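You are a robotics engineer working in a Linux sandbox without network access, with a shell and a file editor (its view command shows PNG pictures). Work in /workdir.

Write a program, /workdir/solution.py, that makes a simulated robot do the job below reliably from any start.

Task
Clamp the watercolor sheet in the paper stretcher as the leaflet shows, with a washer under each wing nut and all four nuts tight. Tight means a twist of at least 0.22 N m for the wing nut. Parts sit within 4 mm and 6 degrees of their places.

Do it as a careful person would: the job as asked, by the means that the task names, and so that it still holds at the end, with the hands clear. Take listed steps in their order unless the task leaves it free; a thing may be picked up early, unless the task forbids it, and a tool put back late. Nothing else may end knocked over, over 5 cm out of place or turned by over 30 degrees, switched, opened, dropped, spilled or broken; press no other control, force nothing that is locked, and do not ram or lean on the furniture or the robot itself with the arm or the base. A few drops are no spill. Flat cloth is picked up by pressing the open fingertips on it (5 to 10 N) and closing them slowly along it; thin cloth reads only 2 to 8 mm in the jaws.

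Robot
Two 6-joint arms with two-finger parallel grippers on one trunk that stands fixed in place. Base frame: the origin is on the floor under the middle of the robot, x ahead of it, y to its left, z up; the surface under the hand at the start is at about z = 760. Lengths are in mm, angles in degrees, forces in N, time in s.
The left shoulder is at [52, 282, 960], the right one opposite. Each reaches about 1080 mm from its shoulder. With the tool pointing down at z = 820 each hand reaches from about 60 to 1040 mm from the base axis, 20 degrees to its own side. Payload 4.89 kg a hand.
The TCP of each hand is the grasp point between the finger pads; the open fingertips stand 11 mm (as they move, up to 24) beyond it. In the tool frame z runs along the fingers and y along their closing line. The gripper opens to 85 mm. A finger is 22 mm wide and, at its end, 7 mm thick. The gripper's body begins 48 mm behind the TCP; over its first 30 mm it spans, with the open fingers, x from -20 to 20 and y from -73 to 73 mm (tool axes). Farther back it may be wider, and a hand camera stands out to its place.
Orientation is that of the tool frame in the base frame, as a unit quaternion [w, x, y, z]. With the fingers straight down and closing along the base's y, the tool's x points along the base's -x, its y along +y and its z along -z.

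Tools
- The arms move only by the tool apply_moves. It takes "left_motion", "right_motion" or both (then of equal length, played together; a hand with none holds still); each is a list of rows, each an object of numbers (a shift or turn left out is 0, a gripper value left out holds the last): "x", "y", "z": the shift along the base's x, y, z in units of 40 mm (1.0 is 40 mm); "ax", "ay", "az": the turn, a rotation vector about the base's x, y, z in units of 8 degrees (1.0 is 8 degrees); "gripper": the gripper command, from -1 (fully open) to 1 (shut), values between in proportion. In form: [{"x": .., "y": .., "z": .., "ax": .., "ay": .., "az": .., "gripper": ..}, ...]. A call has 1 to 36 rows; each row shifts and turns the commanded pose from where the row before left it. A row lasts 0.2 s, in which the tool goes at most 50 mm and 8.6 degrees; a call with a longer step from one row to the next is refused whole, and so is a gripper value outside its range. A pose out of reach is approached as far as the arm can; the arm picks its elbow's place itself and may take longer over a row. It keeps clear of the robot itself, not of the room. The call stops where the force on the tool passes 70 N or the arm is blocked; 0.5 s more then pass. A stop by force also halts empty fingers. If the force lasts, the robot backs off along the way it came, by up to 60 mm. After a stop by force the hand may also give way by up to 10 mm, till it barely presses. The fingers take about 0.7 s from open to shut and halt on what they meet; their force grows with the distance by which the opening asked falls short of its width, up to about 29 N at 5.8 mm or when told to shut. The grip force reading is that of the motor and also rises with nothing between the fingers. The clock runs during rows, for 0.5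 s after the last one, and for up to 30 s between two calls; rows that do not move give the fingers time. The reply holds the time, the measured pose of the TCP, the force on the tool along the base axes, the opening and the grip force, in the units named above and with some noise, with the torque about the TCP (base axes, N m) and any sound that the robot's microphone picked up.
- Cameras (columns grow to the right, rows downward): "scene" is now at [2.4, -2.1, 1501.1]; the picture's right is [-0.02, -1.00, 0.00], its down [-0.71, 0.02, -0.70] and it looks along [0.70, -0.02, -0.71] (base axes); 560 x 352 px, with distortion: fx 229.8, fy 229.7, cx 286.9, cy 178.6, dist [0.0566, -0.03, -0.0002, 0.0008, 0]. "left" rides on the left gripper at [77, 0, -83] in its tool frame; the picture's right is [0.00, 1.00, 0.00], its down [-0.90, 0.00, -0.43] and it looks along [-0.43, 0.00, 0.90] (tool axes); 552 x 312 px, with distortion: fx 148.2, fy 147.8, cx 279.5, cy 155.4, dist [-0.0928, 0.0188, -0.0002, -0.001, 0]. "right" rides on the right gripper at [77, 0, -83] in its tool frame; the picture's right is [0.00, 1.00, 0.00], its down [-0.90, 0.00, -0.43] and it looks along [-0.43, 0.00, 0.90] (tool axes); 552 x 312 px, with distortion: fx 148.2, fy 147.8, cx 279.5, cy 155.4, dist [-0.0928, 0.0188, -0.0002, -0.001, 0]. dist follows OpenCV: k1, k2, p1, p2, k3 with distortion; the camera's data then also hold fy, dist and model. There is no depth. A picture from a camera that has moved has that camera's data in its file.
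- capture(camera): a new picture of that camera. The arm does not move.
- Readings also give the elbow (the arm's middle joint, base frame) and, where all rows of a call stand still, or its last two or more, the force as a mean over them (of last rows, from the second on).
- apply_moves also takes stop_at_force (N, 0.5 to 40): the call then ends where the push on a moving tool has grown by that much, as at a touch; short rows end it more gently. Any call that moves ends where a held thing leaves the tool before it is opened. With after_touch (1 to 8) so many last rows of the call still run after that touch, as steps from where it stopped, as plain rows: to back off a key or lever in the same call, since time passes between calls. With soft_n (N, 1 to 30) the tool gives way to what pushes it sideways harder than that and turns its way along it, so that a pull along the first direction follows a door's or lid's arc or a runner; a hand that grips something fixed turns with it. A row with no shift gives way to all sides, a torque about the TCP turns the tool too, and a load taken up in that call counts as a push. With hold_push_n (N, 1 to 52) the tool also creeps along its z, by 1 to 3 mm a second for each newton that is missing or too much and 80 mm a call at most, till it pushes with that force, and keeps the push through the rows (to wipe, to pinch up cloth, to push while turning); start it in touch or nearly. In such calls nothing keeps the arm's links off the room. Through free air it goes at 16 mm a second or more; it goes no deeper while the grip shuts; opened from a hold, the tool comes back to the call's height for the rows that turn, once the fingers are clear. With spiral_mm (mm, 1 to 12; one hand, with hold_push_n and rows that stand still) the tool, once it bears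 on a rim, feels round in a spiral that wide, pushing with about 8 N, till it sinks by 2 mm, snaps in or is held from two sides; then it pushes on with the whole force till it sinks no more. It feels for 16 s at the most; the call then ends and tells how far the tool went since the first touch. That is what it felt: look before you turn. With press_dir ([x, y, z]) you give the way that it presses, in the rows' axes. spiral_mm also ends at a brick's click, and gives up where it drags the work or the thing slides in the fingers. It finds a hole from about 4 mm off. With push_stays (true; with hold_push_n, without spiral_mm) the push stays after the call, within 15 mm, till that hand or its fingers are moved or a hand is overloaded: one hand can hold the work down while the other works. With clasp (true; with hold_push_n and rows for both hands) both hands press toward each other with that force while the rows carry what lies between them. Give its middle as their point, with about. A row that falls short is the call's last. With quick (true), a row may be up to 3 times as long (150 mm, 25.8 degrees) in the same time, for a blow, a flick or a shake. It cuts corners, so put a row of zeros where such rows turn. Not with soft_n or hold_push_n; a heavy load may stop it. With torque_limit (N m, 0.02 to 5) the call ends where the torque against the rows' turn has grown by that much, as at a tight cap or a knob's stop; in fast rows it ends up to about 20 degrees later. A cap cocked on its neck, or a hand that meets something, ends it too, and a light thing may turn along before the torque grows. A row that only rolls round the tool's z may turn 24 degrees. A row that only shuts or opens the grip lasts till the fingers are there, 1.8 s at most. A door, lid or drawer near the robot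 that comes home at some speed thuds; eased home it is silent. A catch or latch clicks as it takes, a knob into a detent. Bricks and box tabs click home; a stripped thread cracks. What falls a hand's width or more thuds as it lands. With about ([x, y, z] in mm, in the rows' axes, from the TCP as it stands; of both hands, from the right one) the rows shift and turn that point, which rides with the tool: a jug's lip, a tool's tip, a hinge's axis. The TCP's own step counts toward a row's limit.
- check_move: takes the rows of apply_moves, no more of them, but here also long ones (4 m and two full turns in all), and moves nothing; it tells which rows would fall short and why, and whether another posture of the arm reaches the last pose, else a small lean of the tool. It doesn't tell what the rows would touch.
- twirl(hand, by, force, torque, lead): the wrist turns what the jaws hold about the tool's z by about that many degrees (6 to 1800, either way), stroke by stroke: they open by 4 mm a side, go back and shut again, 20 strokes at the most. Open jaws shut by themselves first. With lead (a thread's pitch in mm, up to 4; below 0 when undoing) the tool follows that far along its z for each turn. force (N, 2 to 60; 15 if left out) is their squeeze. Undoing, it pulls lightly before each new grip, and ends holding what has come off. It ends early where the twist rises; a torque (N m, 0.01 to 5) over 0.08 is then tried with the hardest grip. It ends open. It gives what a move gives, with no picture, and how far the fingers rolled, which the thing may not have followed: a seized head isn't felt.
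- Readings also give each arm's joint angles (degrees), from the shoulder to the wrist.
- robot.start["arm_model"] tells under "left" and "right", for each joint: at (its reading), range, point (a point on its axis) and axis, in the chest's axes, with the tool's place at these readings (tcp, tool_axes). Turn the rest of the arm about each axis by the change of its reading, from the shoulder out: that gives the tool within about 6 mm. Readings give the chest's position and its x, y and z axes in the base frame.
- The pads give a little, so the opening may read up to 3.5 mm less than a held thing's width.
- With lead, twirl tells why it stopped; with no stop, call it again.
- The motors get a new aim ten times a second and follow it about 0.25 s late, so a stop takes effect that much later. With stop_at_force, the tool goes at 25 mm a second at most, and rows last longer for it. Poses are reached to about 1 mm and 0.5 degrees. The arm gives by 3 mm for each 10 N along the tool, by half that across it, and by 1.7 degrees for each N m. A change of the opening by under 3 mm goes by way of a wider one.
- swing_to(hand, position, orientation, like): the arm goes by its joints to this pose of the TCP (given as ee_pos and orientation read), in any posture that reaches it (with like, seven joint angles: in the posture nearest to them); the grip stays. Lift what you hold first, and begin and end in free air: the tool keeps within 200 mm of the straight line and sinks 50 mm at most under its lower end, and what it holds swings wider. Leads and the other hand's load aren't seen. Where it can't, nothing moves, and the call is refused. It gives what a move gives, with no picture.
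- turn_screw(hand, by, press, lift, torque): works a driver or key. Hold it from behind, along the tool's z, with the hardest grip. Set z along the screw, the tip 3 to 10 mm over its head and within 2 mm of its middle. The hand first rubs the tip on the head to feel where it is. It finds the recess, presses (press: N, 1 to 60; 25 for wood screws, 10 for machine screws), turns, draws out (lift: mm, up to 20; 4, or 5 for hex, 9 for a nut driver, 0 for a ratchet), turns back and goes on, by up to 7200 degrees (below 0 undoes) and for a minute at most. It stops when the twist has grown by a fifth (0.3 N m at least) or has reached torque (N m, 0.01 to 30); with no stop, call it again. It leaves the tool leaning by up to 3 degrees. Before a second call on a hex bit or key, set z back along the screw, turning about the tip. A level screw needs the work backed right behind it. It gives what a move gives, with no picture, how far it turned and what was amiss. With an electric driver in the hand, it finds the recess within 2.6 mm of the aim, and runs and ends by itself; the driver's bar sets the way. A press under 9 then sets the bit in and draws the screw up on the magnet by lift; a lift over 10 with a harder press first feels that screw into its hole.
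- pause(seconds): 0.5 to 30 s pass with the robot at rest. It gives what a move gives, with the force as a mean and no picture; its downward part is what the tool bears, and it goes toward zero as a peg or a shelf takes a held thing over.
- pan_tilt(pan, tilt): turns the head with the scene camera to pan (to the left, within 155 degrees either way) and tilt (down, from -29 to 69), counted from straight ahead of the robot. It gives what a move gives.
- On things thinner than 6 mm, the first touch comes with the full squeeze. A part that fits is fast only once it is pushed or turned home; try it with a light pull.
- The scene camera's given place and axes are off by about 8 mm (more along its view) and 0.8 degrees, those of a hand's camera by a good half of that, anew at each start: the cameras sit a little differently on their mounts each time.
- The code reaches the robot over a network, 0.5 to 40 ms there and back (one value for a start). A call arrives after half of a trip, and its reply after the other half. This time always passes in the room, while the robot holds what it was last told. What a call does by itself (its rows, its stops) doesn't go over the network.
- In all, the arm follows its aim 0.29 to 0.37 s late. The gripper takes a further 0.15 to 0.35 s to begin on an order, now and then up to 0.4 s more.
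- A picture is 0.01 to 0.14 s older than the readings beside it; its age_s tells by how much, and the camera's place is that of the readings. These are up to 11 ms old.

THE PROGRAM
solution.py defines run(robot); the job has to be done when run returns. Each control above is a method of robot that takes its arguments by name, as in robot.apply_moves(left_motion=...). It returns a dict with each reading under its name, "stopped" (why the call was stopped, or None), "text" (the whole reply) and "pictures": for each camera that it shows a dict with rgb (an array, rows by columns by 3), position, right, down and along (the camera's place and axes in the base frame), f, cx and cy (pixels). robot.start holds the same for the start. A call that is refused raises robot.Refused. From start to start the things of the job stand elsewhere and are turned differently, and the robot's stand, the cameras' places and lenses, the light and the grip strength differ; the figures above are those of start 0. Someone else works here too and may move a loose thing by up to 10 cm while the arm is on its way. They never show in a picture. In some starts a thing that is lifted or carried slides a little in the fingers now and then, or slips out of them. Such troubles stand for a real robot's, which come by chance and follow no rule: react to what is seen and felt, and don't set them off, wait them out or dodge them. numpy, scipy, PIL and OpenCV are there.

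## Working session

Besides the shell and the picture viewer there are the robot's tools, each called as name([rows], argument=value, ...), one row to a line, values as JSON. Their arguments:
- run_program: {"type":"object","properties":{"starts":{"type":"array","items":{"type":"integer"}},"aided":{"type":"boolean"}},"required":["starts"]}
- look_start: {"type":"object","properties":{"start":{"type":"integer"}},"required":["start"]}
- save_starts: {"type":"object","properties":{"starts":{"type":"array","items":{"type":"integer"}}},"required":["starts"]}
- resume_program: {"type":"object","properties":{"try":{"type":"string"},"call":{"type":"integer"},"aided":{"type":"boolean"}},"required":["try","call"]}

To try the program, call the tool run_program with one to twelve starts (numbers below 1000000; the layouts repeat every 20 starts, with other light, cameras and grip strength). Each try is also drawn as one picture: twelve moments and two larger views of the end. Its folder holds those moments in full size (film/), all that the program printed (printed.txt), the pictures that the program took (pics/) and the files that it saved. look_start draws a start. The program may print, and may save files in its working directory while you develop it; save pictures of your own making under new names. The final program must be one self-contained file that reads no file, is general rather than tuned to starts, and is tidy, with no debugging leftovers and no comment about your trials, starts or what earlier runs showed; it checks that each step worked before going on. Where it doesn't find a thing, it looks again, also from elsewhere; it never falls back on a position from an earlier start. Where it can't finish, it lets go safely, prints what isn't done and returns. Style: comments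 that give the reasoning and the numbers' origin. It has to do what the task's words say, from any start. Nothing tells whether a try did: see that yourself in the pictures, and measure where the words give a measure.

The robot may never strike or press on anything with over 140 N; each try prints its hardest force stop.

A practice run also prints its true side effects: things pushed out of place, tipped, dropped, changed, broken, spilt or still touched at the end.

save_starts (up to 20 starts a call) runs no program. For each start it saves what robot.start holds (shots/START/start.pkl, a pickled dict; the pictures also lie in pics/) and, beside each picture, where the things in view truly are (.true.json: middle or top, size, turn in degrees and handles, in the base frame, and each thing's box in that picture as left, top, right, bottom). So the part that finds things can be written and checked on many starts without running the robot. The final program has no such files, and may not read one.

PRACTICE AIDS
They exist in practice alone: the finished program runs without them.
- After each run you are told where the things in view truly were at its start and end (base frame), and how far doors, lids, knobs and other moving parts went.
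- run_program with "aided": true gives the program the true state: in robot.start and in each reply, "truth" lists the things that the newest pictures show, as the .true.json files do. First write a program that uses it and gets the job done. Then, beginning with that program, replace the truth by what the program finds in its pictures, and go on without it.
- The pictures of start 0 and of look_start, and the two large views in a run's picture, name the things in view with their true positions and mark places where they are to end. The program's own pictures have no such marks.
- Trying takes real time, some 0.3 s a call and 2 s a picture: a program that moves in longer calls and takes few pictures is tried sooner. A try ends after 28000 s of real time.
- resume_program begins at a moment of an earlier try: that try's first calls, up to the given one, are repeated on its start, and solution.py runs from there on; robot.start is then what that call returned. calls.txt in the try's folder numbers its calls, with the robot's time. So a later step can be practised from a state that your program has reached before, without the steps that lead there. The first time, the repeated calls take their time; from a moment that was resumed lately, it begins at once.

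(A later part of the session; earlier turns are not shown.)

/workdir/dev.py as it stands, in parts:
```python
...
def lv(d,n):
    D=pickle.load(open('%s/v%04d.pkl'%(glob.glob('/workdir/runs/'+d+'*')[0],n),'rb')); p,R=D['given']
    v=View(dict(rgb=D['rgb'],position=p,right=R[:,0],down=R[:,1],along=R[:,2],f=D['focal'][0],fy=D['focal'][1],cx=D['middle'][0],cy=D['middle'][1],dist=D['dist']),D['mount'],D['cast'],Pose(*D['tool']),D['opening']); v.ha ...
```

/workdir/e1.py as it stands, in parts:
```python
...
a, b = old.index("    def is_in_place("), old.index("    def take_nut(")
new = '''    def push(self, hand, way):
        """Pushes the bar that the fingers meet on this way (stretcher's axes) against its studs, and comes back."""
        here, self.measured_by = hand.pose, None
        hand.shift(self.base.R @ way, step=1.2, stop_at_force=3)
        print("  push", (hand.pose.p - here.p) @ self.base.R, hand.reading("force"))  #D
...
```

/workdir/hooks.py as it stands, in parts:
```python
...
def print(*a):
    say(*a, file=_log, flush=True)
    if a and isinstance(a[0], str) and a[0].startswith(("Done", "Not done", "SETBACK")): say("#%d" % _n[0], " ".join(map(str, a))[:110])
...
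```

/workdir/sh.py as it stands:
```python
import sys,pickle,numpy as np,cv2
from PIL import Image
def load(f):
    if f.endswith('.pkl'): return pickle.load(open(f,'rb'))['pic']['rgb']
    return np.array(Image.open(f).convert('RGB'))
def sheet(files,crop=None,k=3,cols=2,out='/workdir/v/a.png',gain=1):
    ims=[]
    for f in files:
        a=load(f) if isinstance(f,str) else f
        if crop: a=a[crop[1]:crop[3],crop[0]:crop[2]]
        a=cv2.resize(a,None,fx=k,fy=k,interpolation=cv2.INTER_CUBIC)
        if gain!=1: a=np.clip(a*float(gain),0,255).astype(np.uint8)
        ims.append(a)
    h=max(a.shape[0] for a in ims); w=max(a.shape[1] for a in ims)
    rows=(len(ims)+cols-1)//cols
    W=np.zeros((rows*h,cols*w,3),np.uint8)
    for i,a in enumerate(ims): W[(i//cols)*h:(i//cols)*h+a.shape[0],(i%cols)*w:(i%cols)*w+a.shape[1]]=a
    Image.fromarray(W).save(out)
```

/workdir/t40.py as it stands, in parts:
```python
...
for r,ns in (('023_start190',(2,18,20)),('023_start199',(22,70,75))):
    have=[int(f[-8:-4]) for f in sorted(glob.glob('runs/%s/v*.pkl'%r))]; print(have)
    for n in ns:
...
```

View /workdir/runs/024_start199/film.png

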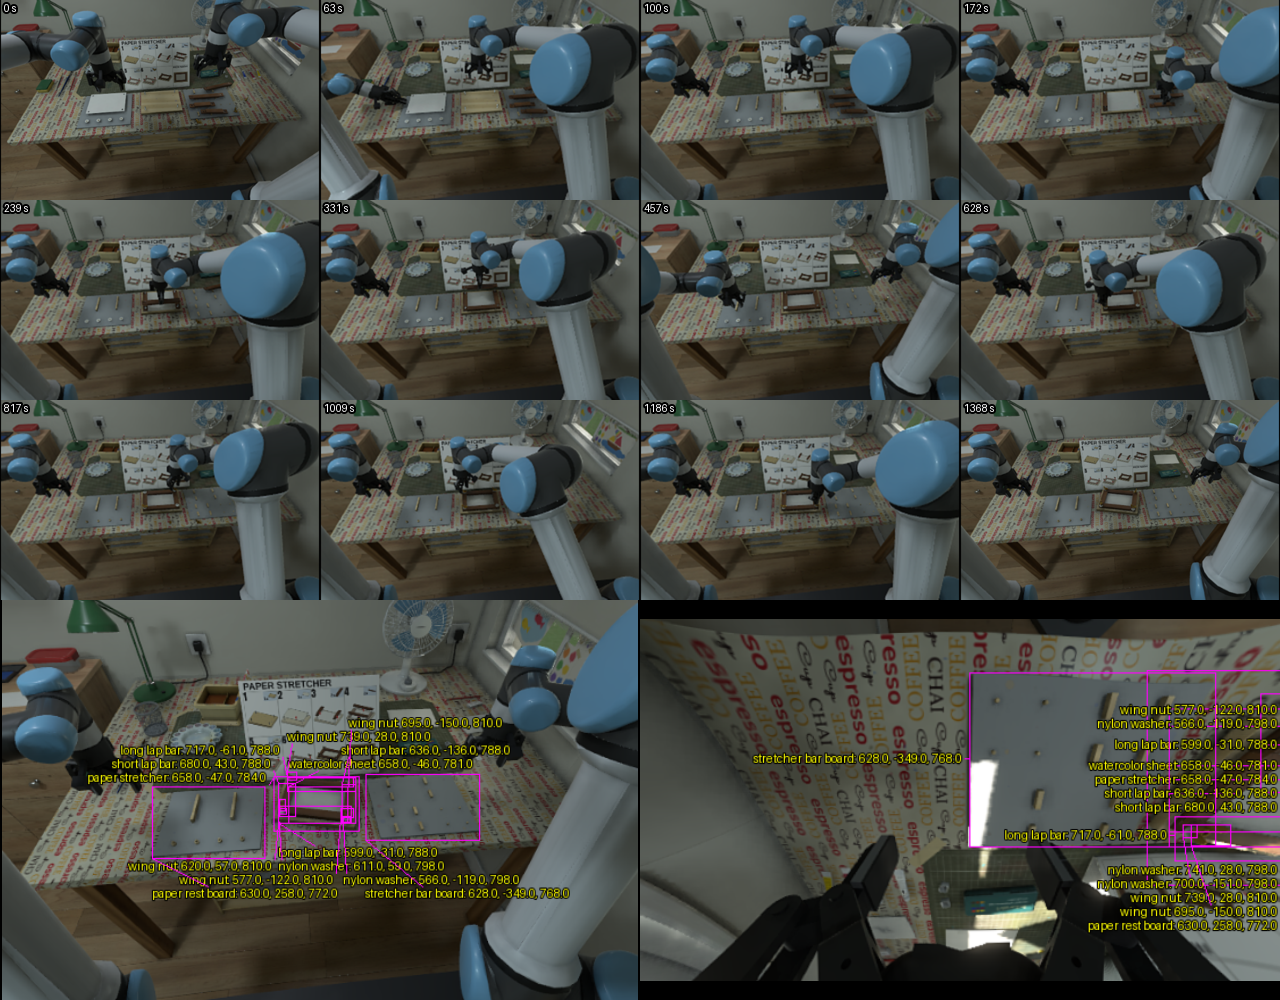

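```bash
cd /workdir && cat lg.sh; ./lg.sh 024_start199 680 750 135; cat > t45.py <<'EOF'
from dev import *
r='024_start199'
ns=[int(f[-8:-4]) for f in sorted(glob.glob('runs/%s/v*.pkl'%r))]; print(ns[-16:])
ims=[]
for n in (364,450,533,607,681,ns[-1]):
    v=lv(r,n); im=np.clip(cv2.resize(v.rgb[40:170,180:380],None,fx=3,fy=3,interpolation=cv2.INTER_CUBIC)*1.6,0,255).astype('u1').copy(); cv2.putText(im,str(n),(5,20),0,0.7,(0,255,0),2); ims.append(im)
sheet(ims,k=1,cols=3)
EOF
python3 t45.py
```

```text
#!/bin/bash
# lg.sh run from to [width]
awk -v a=$2 -v b=$3 '/^#[0-9]/{n=substr($1,2)+0} n>=a&&n<=b' runs/$1*/log.txt | sed -E 's/np.float64//g; s/array//g; s/([0-9]\.[0-9]{2})[0-9]+/\1/g; s/ +/ /g; s/\[ /[/g; s/ \]/]/g; s/stopped in row ([0-9]+) \([a-z]+ hand\): the/STOP\1/; s/force on the tool changed by as much as was asked.*/touch/; s/.stop_at_force.: /saf/' | cut -c1-${4:-170}
#680 t1216 r n11 [690.1 -49.4 937.3] yaw -1.4 lean 0.5 F [0.6 0.6 -0.7] T [-0.03 -0.03 -0.02] w 30.0 
#681 look right
 base fits [(([654.56, -45.99]), 87.58, (0.53)), (([654.56, -45.97]), 87.57, (0.53))]
NUT [-4.82 -0.22 2.46]
== the check of a wing nut
#682 t1222 r n10 [599. 48.3 859.6] yaw 63.8 lean 0.5 F [-0.1 0.4 0.] T [-0.02 -0.02 -0.03] w 24.0 
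#683 t1223 r n3 [598.2 48.1 848.5] yaw 63.6 lean 0.6 F [0.1 0. -0.1] T [0. 0. -0.03] w 24.0 {saf6} 
#684 t1225 r n3 [596.6 48.8 848.4] yaw 63.6 lean 0.3 F [-0.1 0. 0.] T [0.01 -0.01 -0.04] w 24.0 {saf6} 
#685 t1226 r n3 [597. 48.4 847.4] yaw 63.6 lean 0.3 F [-0.8 0.5 0.8] T [-0.01 -0.02 0.02] w 24.0 {saf6} 
#686 t1227 r n3 [598.4 47.8 835.3] yaw 63.6 lean 0.3 F [-0.1 1. -0.5] T [0. 0.01 0.01] w 24.0 {saf5} 
#687 t1229 r n1 [598.1 48.3 834.9] yaw 64.0 lean 0.3 F [-2.3 2.9 0.1] T [0.13 -0.01 0.18] w 3.8 
#688 t1230 r n2 [598.5 48.3 835.] yaw 61.4 lean 0.3 F [2. -0.4 0.2] T [0.05 -0.14 0.26] w 3.8 
#689 t1231 r n2 [597.7 47.9 835.] yaw 58.0 lean 0.2 F [-4.5 -0.7 8.2] T [-0.26 0.24 0.19] w 3.8 
#690 t1232 r n2 [597.6 47.5 835.] yaw 55.3 lean 0.0 F [0.7 0.9 0.7] T [0.14 -0.18 0.29] w 3.8 
#691 t1234 r n2 [598.1 48.1 835.] yaw 52.0 lean 0.3 F [0.5 0.7 -0.4] T [0.18 -0.27 0.23] w 3.8 
#692 t1235 r n2 [598.7 48.1 834.9] yaw 49.3 lean 0.0 F [0.9 0.9 -0.4] T [0.01 0.06 0.17] w 3.8 
#693 t1236 r n2 [597.9 47.7 835.7] yaw 46.2 lean 0.2 F [1.1 0.4 0.1] T [0. -0.07 0.22] w 3.8 
#694 t1238 r n2 [597.7 47.8 835.5] yaw 43.1 lean 0.1 F [1. 0.4 -1.1] T [0.08 -0.05 0.21] w 3.8 
#695 t1239 r n2 [598. 47.9 835.3] yaw 40.1 lean 0.1 F [2.2 0.4 0.7] T [-0.16 0.2 0.22] w 3.8 
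#696 t1240 r n2 [597.6 47.8 835.4] yaw 37.3 lean 0.2 F [-3.4 0.6 2.] T [-0.11 0.16 0.27] w 3.8 
#697 t1241 r n2 [598.1 47.7 835.4] yaw 34.3 lean 0.3 F [-0.9 1.7 0.3] T [-0.05 0.05 0.22] w 3.8 
#698 t1242 r n2 [598.5 48.4 835.2] yaw 31.2 lean 0.4 F [1.5 0.5 -0.4] T [0.07 -0.03 0.18] w 3.8 
#699 t1243 r n2 [598.6 48.4 836.] yaw 28.2 lean 0.1 F [0.9 -0.2 -0.3] T [0.05 -0.02 0.29] w 3.8 
#700 t1244 r n2 [598.8 48.1 835.9] yaw 25.2 lean 0.3 F [0.3 1.8 -0.6] T [-0.08 -0.01 0.22] w 3.8 
#701 t1245 r n2 [598.4 48.3 835.3] yaw 22.1 lean 0.1 F [0.9 0.2 -0.7] T [-0.03 0.09 0.2] w 3.8 
#702 t1246 r n2 [598.8 48.4 835.5] yaw 19.1 lean 0.2 F [1.3 1.2 0.4] T [0.09 -0.05 0.26] w 3.8 
#703 t1248 r n2 [598.9 48.6 835.2] yaw 16.3 lean 0.3 F [1.2 -0.1 -0.1] T [-0.12 0.13 0.27] w 3.8 
#704 t1249 r n2 [598. 48.6 835.3] yaw 13.2 lean 0.3 F [0.5 -0.2 0.3] T [-0.04 0.16 0.3] w 3.7 
#705 t1250 r n2 [598.1 48.9 835.9] yaw 10.3 lean 0.3 F [1.4 0.4 0.2] T [-0.09 0.14 0.29] w 3.7 
#706 t1251 r n2 [598.2 48.4 835.8] yaw 7.3 lean 0.3 F [0.9 1.4 0.4] T [0.05 0. 0.28] w 3.7 
#707 t1252 r n2 [597.9 47.4 835.5] yaw 4.1 lean 0.2 F [1.4 1.7 -0.8] T [-0.17 0.13 0.3] w 3.7 
#708 t1253 r n2 [597.9 47.4 835.8] yaw 1.1 lean 0.3 F [1.9 0.5 -0.5] T [-0.16 0.06 0.33] w 3.7 
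#709 t1254 r n2 [598.6 47.8 835.6] yaw -1.7 lean 0.1 F [1.4 1.4 -0.3] T [-0.03 -0.03 0.36] w 3.7 
TWIST [0. 0.18 0.26 0.19 0.29 0.23 0.17 0.22 0.21 0.22 0.27 0.22 0.18 0.29 0.22 0.2 0.26 0.27 0.3 0.29 0.28 0.3 0.33 0.36] 3.7 [598.6 4
#710 t1256 r n1 [597.5 47.8 835.5] yaw -2.2 lean 0.1 F [0. -0.1 0.2] T [-0.01 0.01 0.01] w 30.2 
== the check of a wing nut
#711 t1257 r n1 [598.9 48.7 870.] yaw -2.2 lean 0.1 F [-0.9 -0.4 -0.1] T [-0.02 -0.01 0.02] w 30.2 
#712 t1259 r n4 [689.9 -50.5 935.4] yaw -2.7 lean 0.2 F [0.9 0. 0.2] T [0. 0.02 -0.01] w 30.2 
#713 look right
 base fits [(([648.6 , -47.09]), 84.92, (0.53)), (([648.6 , -47.08]), 84.93, (0.53))]
#714 t1264 r n7 [701.4 -141.9 858.5] yaw 41.5 lean 0.1 F [0.8 -0.2 -0.1] T [0.01 0.02 -0.01] w 24.1 
#715 t1265 r n3 [700.8 -143.9 846.6] yaw 41.5 lean 0.1 F [0.7 -0.1 0.] T [0. 0. 0.01] w 24.1 {saf6} 
#716 t1266 r n3 [701.9 -144.1 847.7] yaw 41.5 lean 0.2 F [-0.3 0.3 0.9] T [0.02 0.01 0.01] w 24.1 {saf6} 
#717 t1268 r n3 [700.9 -144.9 848.6] yaw 41.5 lean 0.2 F [-0.3 -0.2 -0.4] T [0.03 0.01 0.03] w 24.1 {saf6} 
#718 t1269 r n3 [701.9 -144.3 849.5] yaw 41.5 lean 0.2 F [-0.4 -1. -0.2] T [-0.02 0.01 -0.01] w 24.1 {saf6} 
#719 t1270 r n3 [700.3 -143.2 846.8] yaw 41.5 lean 0.2 F [-0.9 0. -0.5] T [0.02 0. 0.03] w 24.1 {saf6} 
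#720 t1272 r n3 [701.4 -143.5 835.6] yaw 41.5 lean 0.1 F [0.2 0. -0.2] T [0. -0.02 -0.01] w 24.1 {saf5} 
#721 t1273 r n1 [701.5 -144.4 835.5] yaw 41.3 lean 0.1 F [0.5 -2.4 -0.8] T [-0.11 0.16 0.15] w 3.7 
#722 t1274 r n2 [701. -144.6 835.5] yaw 38.5 lean 0.1 F [-1.6 -1.3 -0.6] T [0.23 -0.16 0.18] w 3.7 
#723 t1276 r n2 [701.4 -144.5 835.5] yaw 35.4 lean 0.1 F [-2.8 -3.1 1.5] T [0.01 0.07 0.31] w 3.7 
#724 t1276 r n2 [701.6 -144.5 835.5] yaw 32.5 lean 0.2 F [0.5 -0.4 1.] T [-0.06 -0.08 0.23] w 3.7 
#725 t1278 r n2 [701.5 -144.6 835.5] yaw 29.7 lean 0.4 F [-2.3 -1.5 -0.3] T [0.02 0.09 0.21] w 3.7 
#726 t1279 r n2 [702. -144.4 835.5] yaw 26.7 lean 0.2 F [-0.9 -2.5 0.6] T [-0.1 0.21 0.24] w 3.7 
#727 t1280 r n2 [701.7 -144.5 835.5] yaw 23.7 lean 0.2 F [-0.8 -1.3 -0.1] T [0.03 -0.02 0.21] w 3.7 
#728 t1281 r n2 [701.9 -144.6 835.4] yaw 20.6 lean 0.3 F [-4.2 -0.2 6.] T [-0.15 0.09 0.25] w 3.7 
#729 t1282 r n2 [702.7 -144.6 835.3] yaw 17.5 lean 0.2 F [-1.4 0.4 0.2] T [-0.12 0.2 0.24] w 3.7 
#730 t1283 r n2 [701.3 -145. 835.4] yaw 14.6 lean 0.3 F [-0.5 -0.5 -0.4] T [0. 0.14 0.28] w 3.7 
#731 t1284 r n2 [701.5 -145.1 835.4] yaw 11.7 lean 0.3 F [-0.7 0.4 0.2] T [0.08 -0.19 0.28] w 3.7 
#732 t1285 r n2 [702.5 -144.7 835.2] yaw 8.4 lean 0.3 F [-0.5 -0.9 0.] T [-0.01 0.09 0.23] w 3.7 
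#733 t1286 r n2 [701. -144.7 835.2] yaw 5.7 lean 0.4 F [-2. -1.7 2.6] T [0.01 -0.37 0.22] w 3.7 
#734 t1288 r n2 [700.9 -144.2 835.1] yaw 2.8 lean 0.4 F [0.6 -1.7 0.8] T [-0.03 -0.11 0.23] w 3.7 
#735 t1289 r n2 [701.5 -144.1 835.1] yaw -0.3 lean 0.2 F [-5.1 -0.1 7.] T [0.01 -0.04 0.29] w 3.7 
#736 t1290 r n2 [701.5 -144.4 835.1] yaw -3.3 lean 0.2 F [-1.2 -0.8 -0.2] T [0.02 -0.26 0.25] w 3.7 
#737 t1291 r n2 [700.9 -144.8 835.] yaw -6.3 lean 0.1 F [-1.3 -0.2 -0.4] T [-0.01 -0.24 0.26] w 3.7 
#738 t1292 r n2 [701.6 -144.8 835.] yaw -9.5 lean 0.2 F [0. -0.6 0.3] T [-0.08 -0.24 0.19] w 3.7 
#739 t1293 r n2 [701.2 -144.8 834.9] yaw -12.3 lean 0.5 F [-4.2 -3.5 10.8] T [-0.08 0.06 0.28] w 3.7 
#740 t1294 r n2 [701.7 -144.5 834.9] yaw -15.3 lean 0.2 F [-0.1 -1.3 0.] T [-0.09 -0.03 0.25] w 3.7 
#741 t1295 r n2 [701.5 -145. 834.9] yaw -18.2 lean 0.2 F [-2.5 -0.3 -0.3] T [-0.05 -0.19 0.3] w 3.7 
#742 t1296 r n2 [701.1 -145.3 834.9] yaw -21.1 lean 0.3 F [-0.9 -1.8 0.4] T [0.07 0.27 0.37] w 3.7 
#743 t1297 r n2 [700.9 -144.8 834.9] yaw -24.2 lean 0.4 F [-0.4 -2.2 -0.7] T [-0.1 0. 0.3] w 3.7 
#744 t1299 r n2 [700.7 -145.1 834.8] yaw -27.1 lean 0.3 F [-4. -2.4 9.3] T [-0.02 0.27 0.35] w 3.7 
#745 t1300 r n2 [701.2 -145.4 835.] yaw -30.3 lean 0.2 F [-1. 0.4 0.1] T [-0.02 -0.12 0.32] w 3.7 
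TWIST [0. 0.15 0.18 0.31 0.23 0.21 0.24 0.21 0.25 0.24 0.28 0.28 0.23 0.22 0.23 0.29 0.25 0.26 0.19 0.28 0.25 0.3 0.37 0.3 0.35 0.32] 3
#746 t1301 r n1 [701.2 -145.4 835.] yaw -30.9 lean 0.3 F [-0.3 -0.9 -0.2] T [0.01 0.03 -0.01] w 30.0 
== the check of a wing nut
#747 t1302 r n1 [700.4 -144.5 868.5] yaw -30.9 lean 0.1 F [0.4 0.6 0.] T [0. 0.01 0.01] w 30.0 
#748 t1304 r n4 [685.2 -49.2 938.9] yaw -5.0 lean 0.2 F [-0.3 -0.3 -0.5] T [0. 0.04 -0.01] w 30.0 
#749 look right
 base fits [(([655.76, -40.88]), 80.15, (0.51)), (([655.82, -40.94]), 80.08, (0.48))]
#750 t1310 r n14 [734.6 38.3 853.7] yaw 94.5 lean 0.1 F [0.8 0. 0.5] T [-0.01 -0.01 0.] w 23.7 
[533, 535, 538, 541, 544, 553, 607, 609, 612, 615, 618, 627, 681, 713, 749, 773]
```

View /workdir/v/a.png

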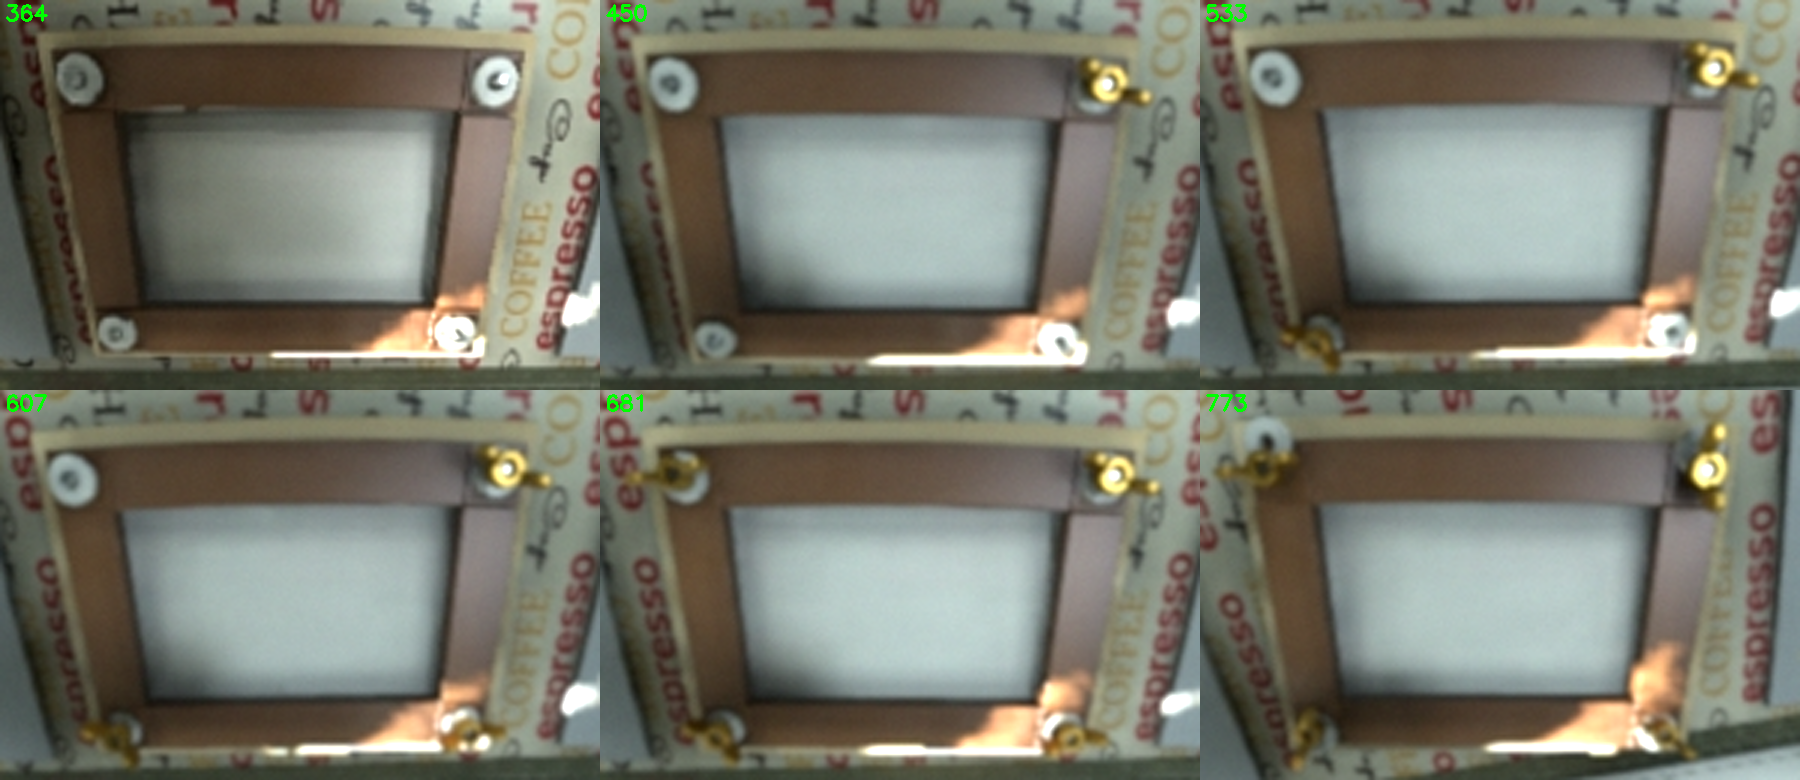

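```bash
cd /workdir && cat > t46.py <<'EOF'
import glob,re,numpy as np,sys
np.set_printoptions(precision=2,suppress=True,linewidth=220)
for d in sorted(sum((glob.glob('runs/%s*'%p) for p in sys.argv[1:]),[])):
    out=[]; fz=[]; yaws=[]; chk=False; y0=None
    for l in open(d+'/log.txt'):
        if l.startswith('== the check') and not chk: chk=True; out.append('|')
        m=re.match(r'#\d+ t\d+ [lr] n2 \[.*?\] yaw (\S+) lean \S+ F \[(.*?)\] T \[(.*?)\] w (\S+)',l)
        if m and float(m[4])<6: fz.append(np.array(m[2].split()+m[3].split(),float))
        if l.startswith('TWIST'):
            t=np.array(re.search(r'\[(.*?)\]',l)[1].split(),float); a=np.array(fz[-max(1,len(t)-2):]) if len(t)>2 else np.zeros((1,6))
            out.append('%s%d:%.2f(%.0f)'%('f' if 'free' in l else '',len(t)-2,t[-1],np.abs(a[:,2]).max())); fz=[]
    print(d[5:8],d[14:].ljust(4),' '.join(o.ljust(11) if o!='|' else o for o in out))
EOF
python3 t46.py 016 019 024
```

```text
Traceback (most recent call last):
  File "/workdir/t46.py", line 11, in <module>
    out.append('%s%d:%.2f(%.0f)'%('f' if 'free' in l else '',len(t)-2,t[-1],np.abs(a[:,2]).max())); fz=[]
                                                                                   ~^^^^^
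IndexError: too many indices for array: array is 1-dimensional, but 2 were indexed
```

```bash
cd /workdir && sed -i 's/if len(t)>2 else/if len(t)>2 and fz else/' t46.py && python3 t46.py 019 024
```

```text
019 101  8:0.39(2)   f5:0.02(2)  8:0.42(2)   5:0.36(1)   6:0.40(3)   | 1:0.35(4)   0:0.42(0)   1:0.43(3)   1:0.44(0)  
019 102  10:0.42(2)  8:0.42(3)   6:0.37(2)   8:0.43(1)   | 0:0.70(0)   0:0.59(0)   1:0.40(1)   0:0.46(0)  
019 103  9:0.37(1)   9:0.42(2)   7:0.38(1)   7:0.43(1)   | 0:0.64(0)   0:0.61(0)   1:0.49(1)   1:0.45(1)  
019 104  9:0.38(1)   8:0.41(3)   f5:0.02(1)  6:0.32(1)   5:0.41(3)   | 0:0.68(0)   0:0.61(0)   1:0.45(0)   1:0.44(1)  
019 105  7:0.33(3)   f5:0.05(1)  6:0.34(1)   6:0.46(1)   5:0.32(2)   | 0:0.54(0)   0:0.60(0)   0:0.42(0)   1:0.44(0)  
019 106  f5:0.02(1)  8:0.38(1)   7:0.36(1)   5:0.43(2)   5:0.35(2)   | 0:0.67(0)   0:0.64(0)   1:0.42(1)   1:0.48(0)  
019 108  f5:-0.01(3) f5:0.05(2)  5:0.35(2)   10:0.44(3)  7:0.32(1)   9:0.47(2)   | 0:0.54(0)   0:0.65(0)   1:0.45(1)   0:0.45(0)  
019 112  10:0.41(2)  9:0.38(1)   4:0.34(1)   4:0.35(0)   | 0:0.49(0)   0:0.45(0)   1:0.42(0)   3:0.46(0)  
019 113  10:0.36(2)  7:0.32(1)   5:0.35(0)   5:0.40(1)   | 0:0.49(0)   0:0.43(0)   1:0.37(0)   1:0.43(1)  
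019 115  7:0.40(2)   6:0.32(1)   5:0.35(2)   7:0.41(1)   | 0:0.51(0)   0:0.47(0)   1:0.41(3)   0:0.45(0)  
019 116  7:0.38(3)   7:0.37(2)   6:0.33(4)   6:0.33(1)   | 0:0.56(0)   1:0.45(0)   1:0.38(2)   1:0.40(1)  
019 117  8:0.38(3)   8:0.38(1)   f5:0.04(1)  7:0.38(1)   5:0.43(3)   | 0:0.53(0)   1:0.48(0)   1:0.40(2)   1:0.39(0)  
024 190  9:0.42(1)   8:0.36(1)   8:0.33(2)   7:0.34(2)   | 1:0.43(0)   1:0.44(4)   2:0.43(0)   2:0.40(4)  
024 199  10:0.37(3)  8:0.38(4)   6:0.42(2)   5:0.32(2)   | 22:0.36(8)  24:0.32(11) 15:0.33(5)  10:0.44(2) 
024 200  7:0.42(1)   11:0.43(2)  6:0.42(3)   6:0.36(1)   | 1:0.53(0)   1:0.66(0)   3:0.40(1)   2:0.34(3)  
024 207  10:0.37(3)  8:0.37(4)   5:0.32(1)   6:0.39(4)   | 1:0.57(1)   1:0.65(3)   4:0.42(0)   2:0.46(2)  
024 209  9:0.34(1)   11:0.39(1)  8:0.38(3)   8:0.37(1)   | 1:0.57(1)   1:0.54(1)   1:0.42(1)   1:0.44(1)  
024 211  11:0.40(2)  8:0.33(2)   8:0.39(2)   7:0.35(1)   | 0:0.53(0)   1:0.49(1)   2:0.41(0)   2:0.44(0)  
024 214  10:0.37(2)  7:0.33(1)   6:0.35(1)   5:0.37(1)   | 18:0.44(5)  1:0.40(1)   2:0.36(1)   3:0.38(1)  
024 216  
024 217  9:0.41(1)   8:0.34(1)   8:0.41(1)   6:0.37(1)   | 0:0.47(0)   1:0.49(1)   2:0.43(1)   2:0.36(1)  
024 218  9:0.37(2)   9:0.41(3)   8:0.36(1)   7:0.36(2)   | 1:0.49(1)   1:0.52(0)   1:0.46(1)   3:0.41(1)  
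```

```bash
cd /workdir && for r in 024_start199 024_start214 024_start209; do echo "--- $r"; awk '/^#[0-9]/{n=substr($1,2)+0; t=$2; if (t!="look") tt=t; next} /== a wing nut/{on=1} on{print "#" n, tt, $0}' runs/$r/log.txt | grep -E "base fits|hover|NUT|TWIST" | sed -E 's/np.float64//g; s/array//g; s/([0-9]\.[0-9]{2})[0-9]+/\1/g; s/ +/ /g; s/\[ /[/g; s/ \]/]/g; s/\), \(\(.*//; s/\] [0-9.]+ \[.*/]/' | cut -c1-150; done; grep -h "^NUT" runs/019*/log.txt | tr -s ' ' | tr '\n' ' ' | cut -c1-1200; cat runs/024_start199/printed.txt | tail -3 | cut -c1-200
```

```text
--- 024_start199
#376 t580 base fits [(([653.56, -55.56]), 89.57, (0.63)
#390 t603 hover base 0.5 [-0.32 2.79] 0.0
#392 t607 base fits [(([653.44, -55.71]), 89.58, (0.65)
#394 t612 hover base 0.53 [-0.82 -0.15] -0.01
#446 t733 TWIST [0. -0.16 0.15 0.18 0.21 0.23 0.2 0.18 0.24 0.27 0.37 0.37]
#450 t739 base fits [(([655.04, -55.85]), 88.45, (0.56)
#450 t739 NUT [-4. 2.12 -0.94]
#477 t779 hover base 0.58 [-1.79 0.67] 0.55
#529 t896 TWIST [0. -0.17 0.15 0.17 0.21 0.25 0.3 0.3 0.39 0.38]
#533 t903 base fits [(([653.6 , -52.02]), 88.75, (0.56)
#533 t903 NUT [-2.14 -0.44 1.46]
#553 t934 hover base 0.51 [-1.96 -0.03] 0.53
#603 t1055 TWIST [0. -0.04 0.08 0.1 0.16 0.21 0.3 0.42]
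#607 t1060 base fits [(([653.1 , -51.02]), 88.98, (0.56)
#607 t1060 NUT [-1.79 1.79 -0.84]
#627 t1090 hover base 0.38 [-1.26 1.93] -0.59
#677 t1211 TWIST [0. -0.08 0.07 0.1 0.18 0.33 0.32]
#681 t1216 base fits [(([654.56, -45.99]), 87.58, (0.53)
#681 t1216 NUT [-4.82 -0.22 2.46]
#709 t1254 TWIST [0. 0.18 0.26 0.19 0.29 0.23 0.17 0.22 0.21 0.22 0.27 0.22 0.18 0.29 0.22 0.2 0.26 0.27 0.3 0.29 0.28 0.3 0.33 0.36]
#713 t1259 base fits [(([648.6 , -47.09]), 84.92, (0.53)
#745 t1300 TWIST [0. 0.15 0.18 0.31 0.23 0.21 0.24 0.21 0.25 0.24 0.28 0.28 0.23 0.22 0.23 0.29 0.25 0.26 0.19 0.28 0.25 0.3 0.37 0.3 0.35 0.32]
#749 t1304 base fits [(([655.76, -40.88]), 80.15, (0.51)
#769 t1332 TWIST [0. -0.02 0.12 0.1 0.13 0.16 0.13 0.13 0.17 0.21 0.24 0.21 0.21 0.23 0.28 0.38 0.33]
#773 t1337 base fits [(([655.26, -40.37]), 79.43, (0.57)
#788 t1362 TWIST [0. 0.12 -0.01 0.05 0.11 0.09 0.15 0.17 0.18 0.25 0.28 0.44]
--- 024_start214
#343 t550 base fits [(([754.05, 81.15]), 90.67, (0.61)
#356 t571 hover base 0.51 [-0.88 -0.7] 0.29
#408 t689 TWIST [0. -0.16 0.16 0.22 0.25 0.25 0.31 0.28 0.22 0.31 0.41 0.37]
#412 t695 base fits [(([753.35, 80.64]), 90.81, (0.64)
#412 t695 NUT [-1.05 1.57 -1.05]
#432 t723 hover base 0.63 [0.28 -0.26] -1.08
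#485 t848 TWIST [0. -0.2 0.16 0.21 0.24 0.26 0.29 0.35 0.33]
#489 t851 base fits [(([754.62, 81.49]), 91.36, (0.64)
#489 t851 NUT [-1.94 1.1 -1.74]
#514 t892 base fits [(([752.82, 80.42]), 90.71, (0.74)
#534 t919 base fits [(([754.67, 81.99]), 91.14, (0.59)
#562 t966 base fits [(([753.23, 80.34]), 91.15, (0.67)
#573 t979 hover base 0.69 [-0.97 -0.24] -0.32
#620 t1088 TWIST [0. -0.14 0.17 0.21 0.2 0.26 0.34 0.35]
#624 t1094 base fits [(([753.22, 81.13]), 90.83, (0.69)
#624 t1094 NUT [-0.37 0.28 -1.44]
#660 t1138 base fits [(([754.9, 82.1]), 91.16, (0.6)
#672 t1159 hover base 0.53 [-0.74 1.11] -0.14
#718 t1272 TWIST [0. -0.07 0.09 0.14 0.26 0.34 0.37]
#722 t1277 base fits [(([756.63, 85.52]), 90.3, (0.61)
#722 t1277 NUT [-0.63 2.38 -1.04]
#744 t1304 TWIST [0. 0.25 0.17 0.25 0.23 0.17 0.18 0.23 0.19 0.24 0.2 0.27 0.24 0.27 0.21 0.2 0.23 0.21 0.29 0.44]
#748 t1309 base fits [(([754.18, 83.92]), 88.29, (0.61)
#756 t1320 TWIST [0. 0.32 0.4]
#761 t1329 base fits [(([752.49, 83.87]), 88.34, (0.69)
#768 t1340 TWIST [0. 0.14 0.36 0.36]
#773 t1348 base fits [(([753.59, 84.99]), 88.38, (0.61)
#780 t1359 TWIST [0. 0.15 0.23 0.33 0.38]
--- 024_start209
#342 t534 base fits [(([627.11, -27.48]), -90.9, (0.56)
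#354 t556 hover base 0.65 [-0.97 0.3] 0.04
#404 t674 TWIST [0. -0.12 0.15 0.2 0.19 0.23 0.27 0.28 0.3 0.34 0.34]
#408 t680 base fits [(([627.32, -26.98]), -90.56, (0.6)
#408 t680 NUT [-1.04 -2.2 0.66]
#431 t718 hover base 0.61 [-0.49 -0.36] 0.1
#484 t838 TWIST [0. -0.18 0.16 0.16 0.23 0.25 0.26 0.31 0.23 0.39 0.28 0.36 0.39]
#488 t844 base fits [(([625.8, -27.]), -91.65, (0.69)
#488 t844 NUT [-1.02 -2.01 -0.65]
#503 t867 base fits [(([625.59, -26.57]), -91.65, (0.67)
#530 t902 hover base 0.61 [-0.17 0.59] -0.09
#579 t1020 TWIST [0. -0.15 0.16 0.21 0.21 0.24 0.16 0.28 0.38 0.38]
#583 t1026 base fits [(([625.76, -29.93]), -91.57, (0.71)
#583 t1026 NUT [-1.25 -1.25 1.46]
#607 t1059 hover base 0.62 [-1.06 0.4] 0.31
#656 t1176 TWIST [0. -0.18 0.13 0.15 0.25 0.23 0.31 0.29 0.37 0.37]
#660 t1181 base fits [(([626.49, -31.13]), -92.18, (0.59)
#660 t1181 NUT [-1.75 -1.92 -1.44]
#665 t1192 TWIST [0. 0.25 0.57]
#669 t1196 base fits [(([627.9 , -31.23]), -92.5, (0.57)
#676 t1209 TWIST [0. 0.22 0.54]
#680 t1214 base fits [(([628.86, -32.89]), -93.61, (0.61)
#685 t1222 TWIST [0. 0.02 0.42]
#689 t1227 base fits [(([629.6 , -33.02]), -93.2, (0.63)
#694 t1236 TWIST [0. 0.04 0.44]
NUT [ 0.2 -2.13 -1.24] NUT [-0.65 -1.29 -1.24] NUT [ 0.8 -1.71 -1.14] NUT [-0.98 -1.26 -1.14] NUT [ 2.01 -1.7 -1.44] NUT [ 0.71 -1.14 -1.45] NUT [ 0.53 0.05 -1.34] NUT [ 1.28 -1.28 -1.04] NUT [ 0.98 -0.82 -0.84] NUT [ 0.64 -0.46 -0.84] NUT [ 1.38 -0.64 -0.94] NUT [ 0.95 -1.13 -1.34] NUT [ 1.42 1.17 -1.54] NUT [ 1.83 1.67 -1.54] NUT [ 1.35 1.28 -1.04] NUT [ 2.03 1.46 -1.44] NUT [ 0.52 2.11 -1.54] NUT [ 1.01 1.64 -1.64] NUT [-0.42 0.07 -1.64] NUT [ 0.87 2.15 -1.34] NUT [-0.31 1.31 -1.24] NUT [-0.85 0.71 -1.64] NUT [ 0.05 0.95 -1.44] NUT [-1.1 0.47 -1.34] NUT [-0.56 -1.05 -1.44] NUT [-0.61 -0.99 -1.24] NUT [-0.71 -0.71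 -1.14] NUT [-0.95 -0.31 -1.04] NUT [-0.99 1.26 -1.24] NUT [-0.89 1.06 -1.74] NUT [-0.6 0.28 -0.84] NUT [-1.21 0.85 -0.94] NUT [-0.17 -1.29 -1.64] NUT [-0.19 -1.44 -1.34] NUT [-0.11 0.22 -1.15] NUT [ 0.13 -1.57 -1.44] NUT [-0.54 -1.13 -1.34] NUT [-0.82 -1.82 -1.04] NUT [-1.01 -0.92 -1.04] NUT [-0.46 -2.19 -1.45] NUT [ 1.48 -1.91 -1.54] NUT [-0.11 -1.14 -1.44] NUT [-0.11 -1.63 -0.84] NUT [ 0.42 -1.35 -1.44] NUT [-2.17 -1.84 -1.44] NUT [-1.04 -1.95 -1.54] NUT [-0.8 -1.81 -1.14] NUT [-1.89 -1.68 -1.34] 
#789 Done: the sheet is clamped and all four wing nuts are tight.
```

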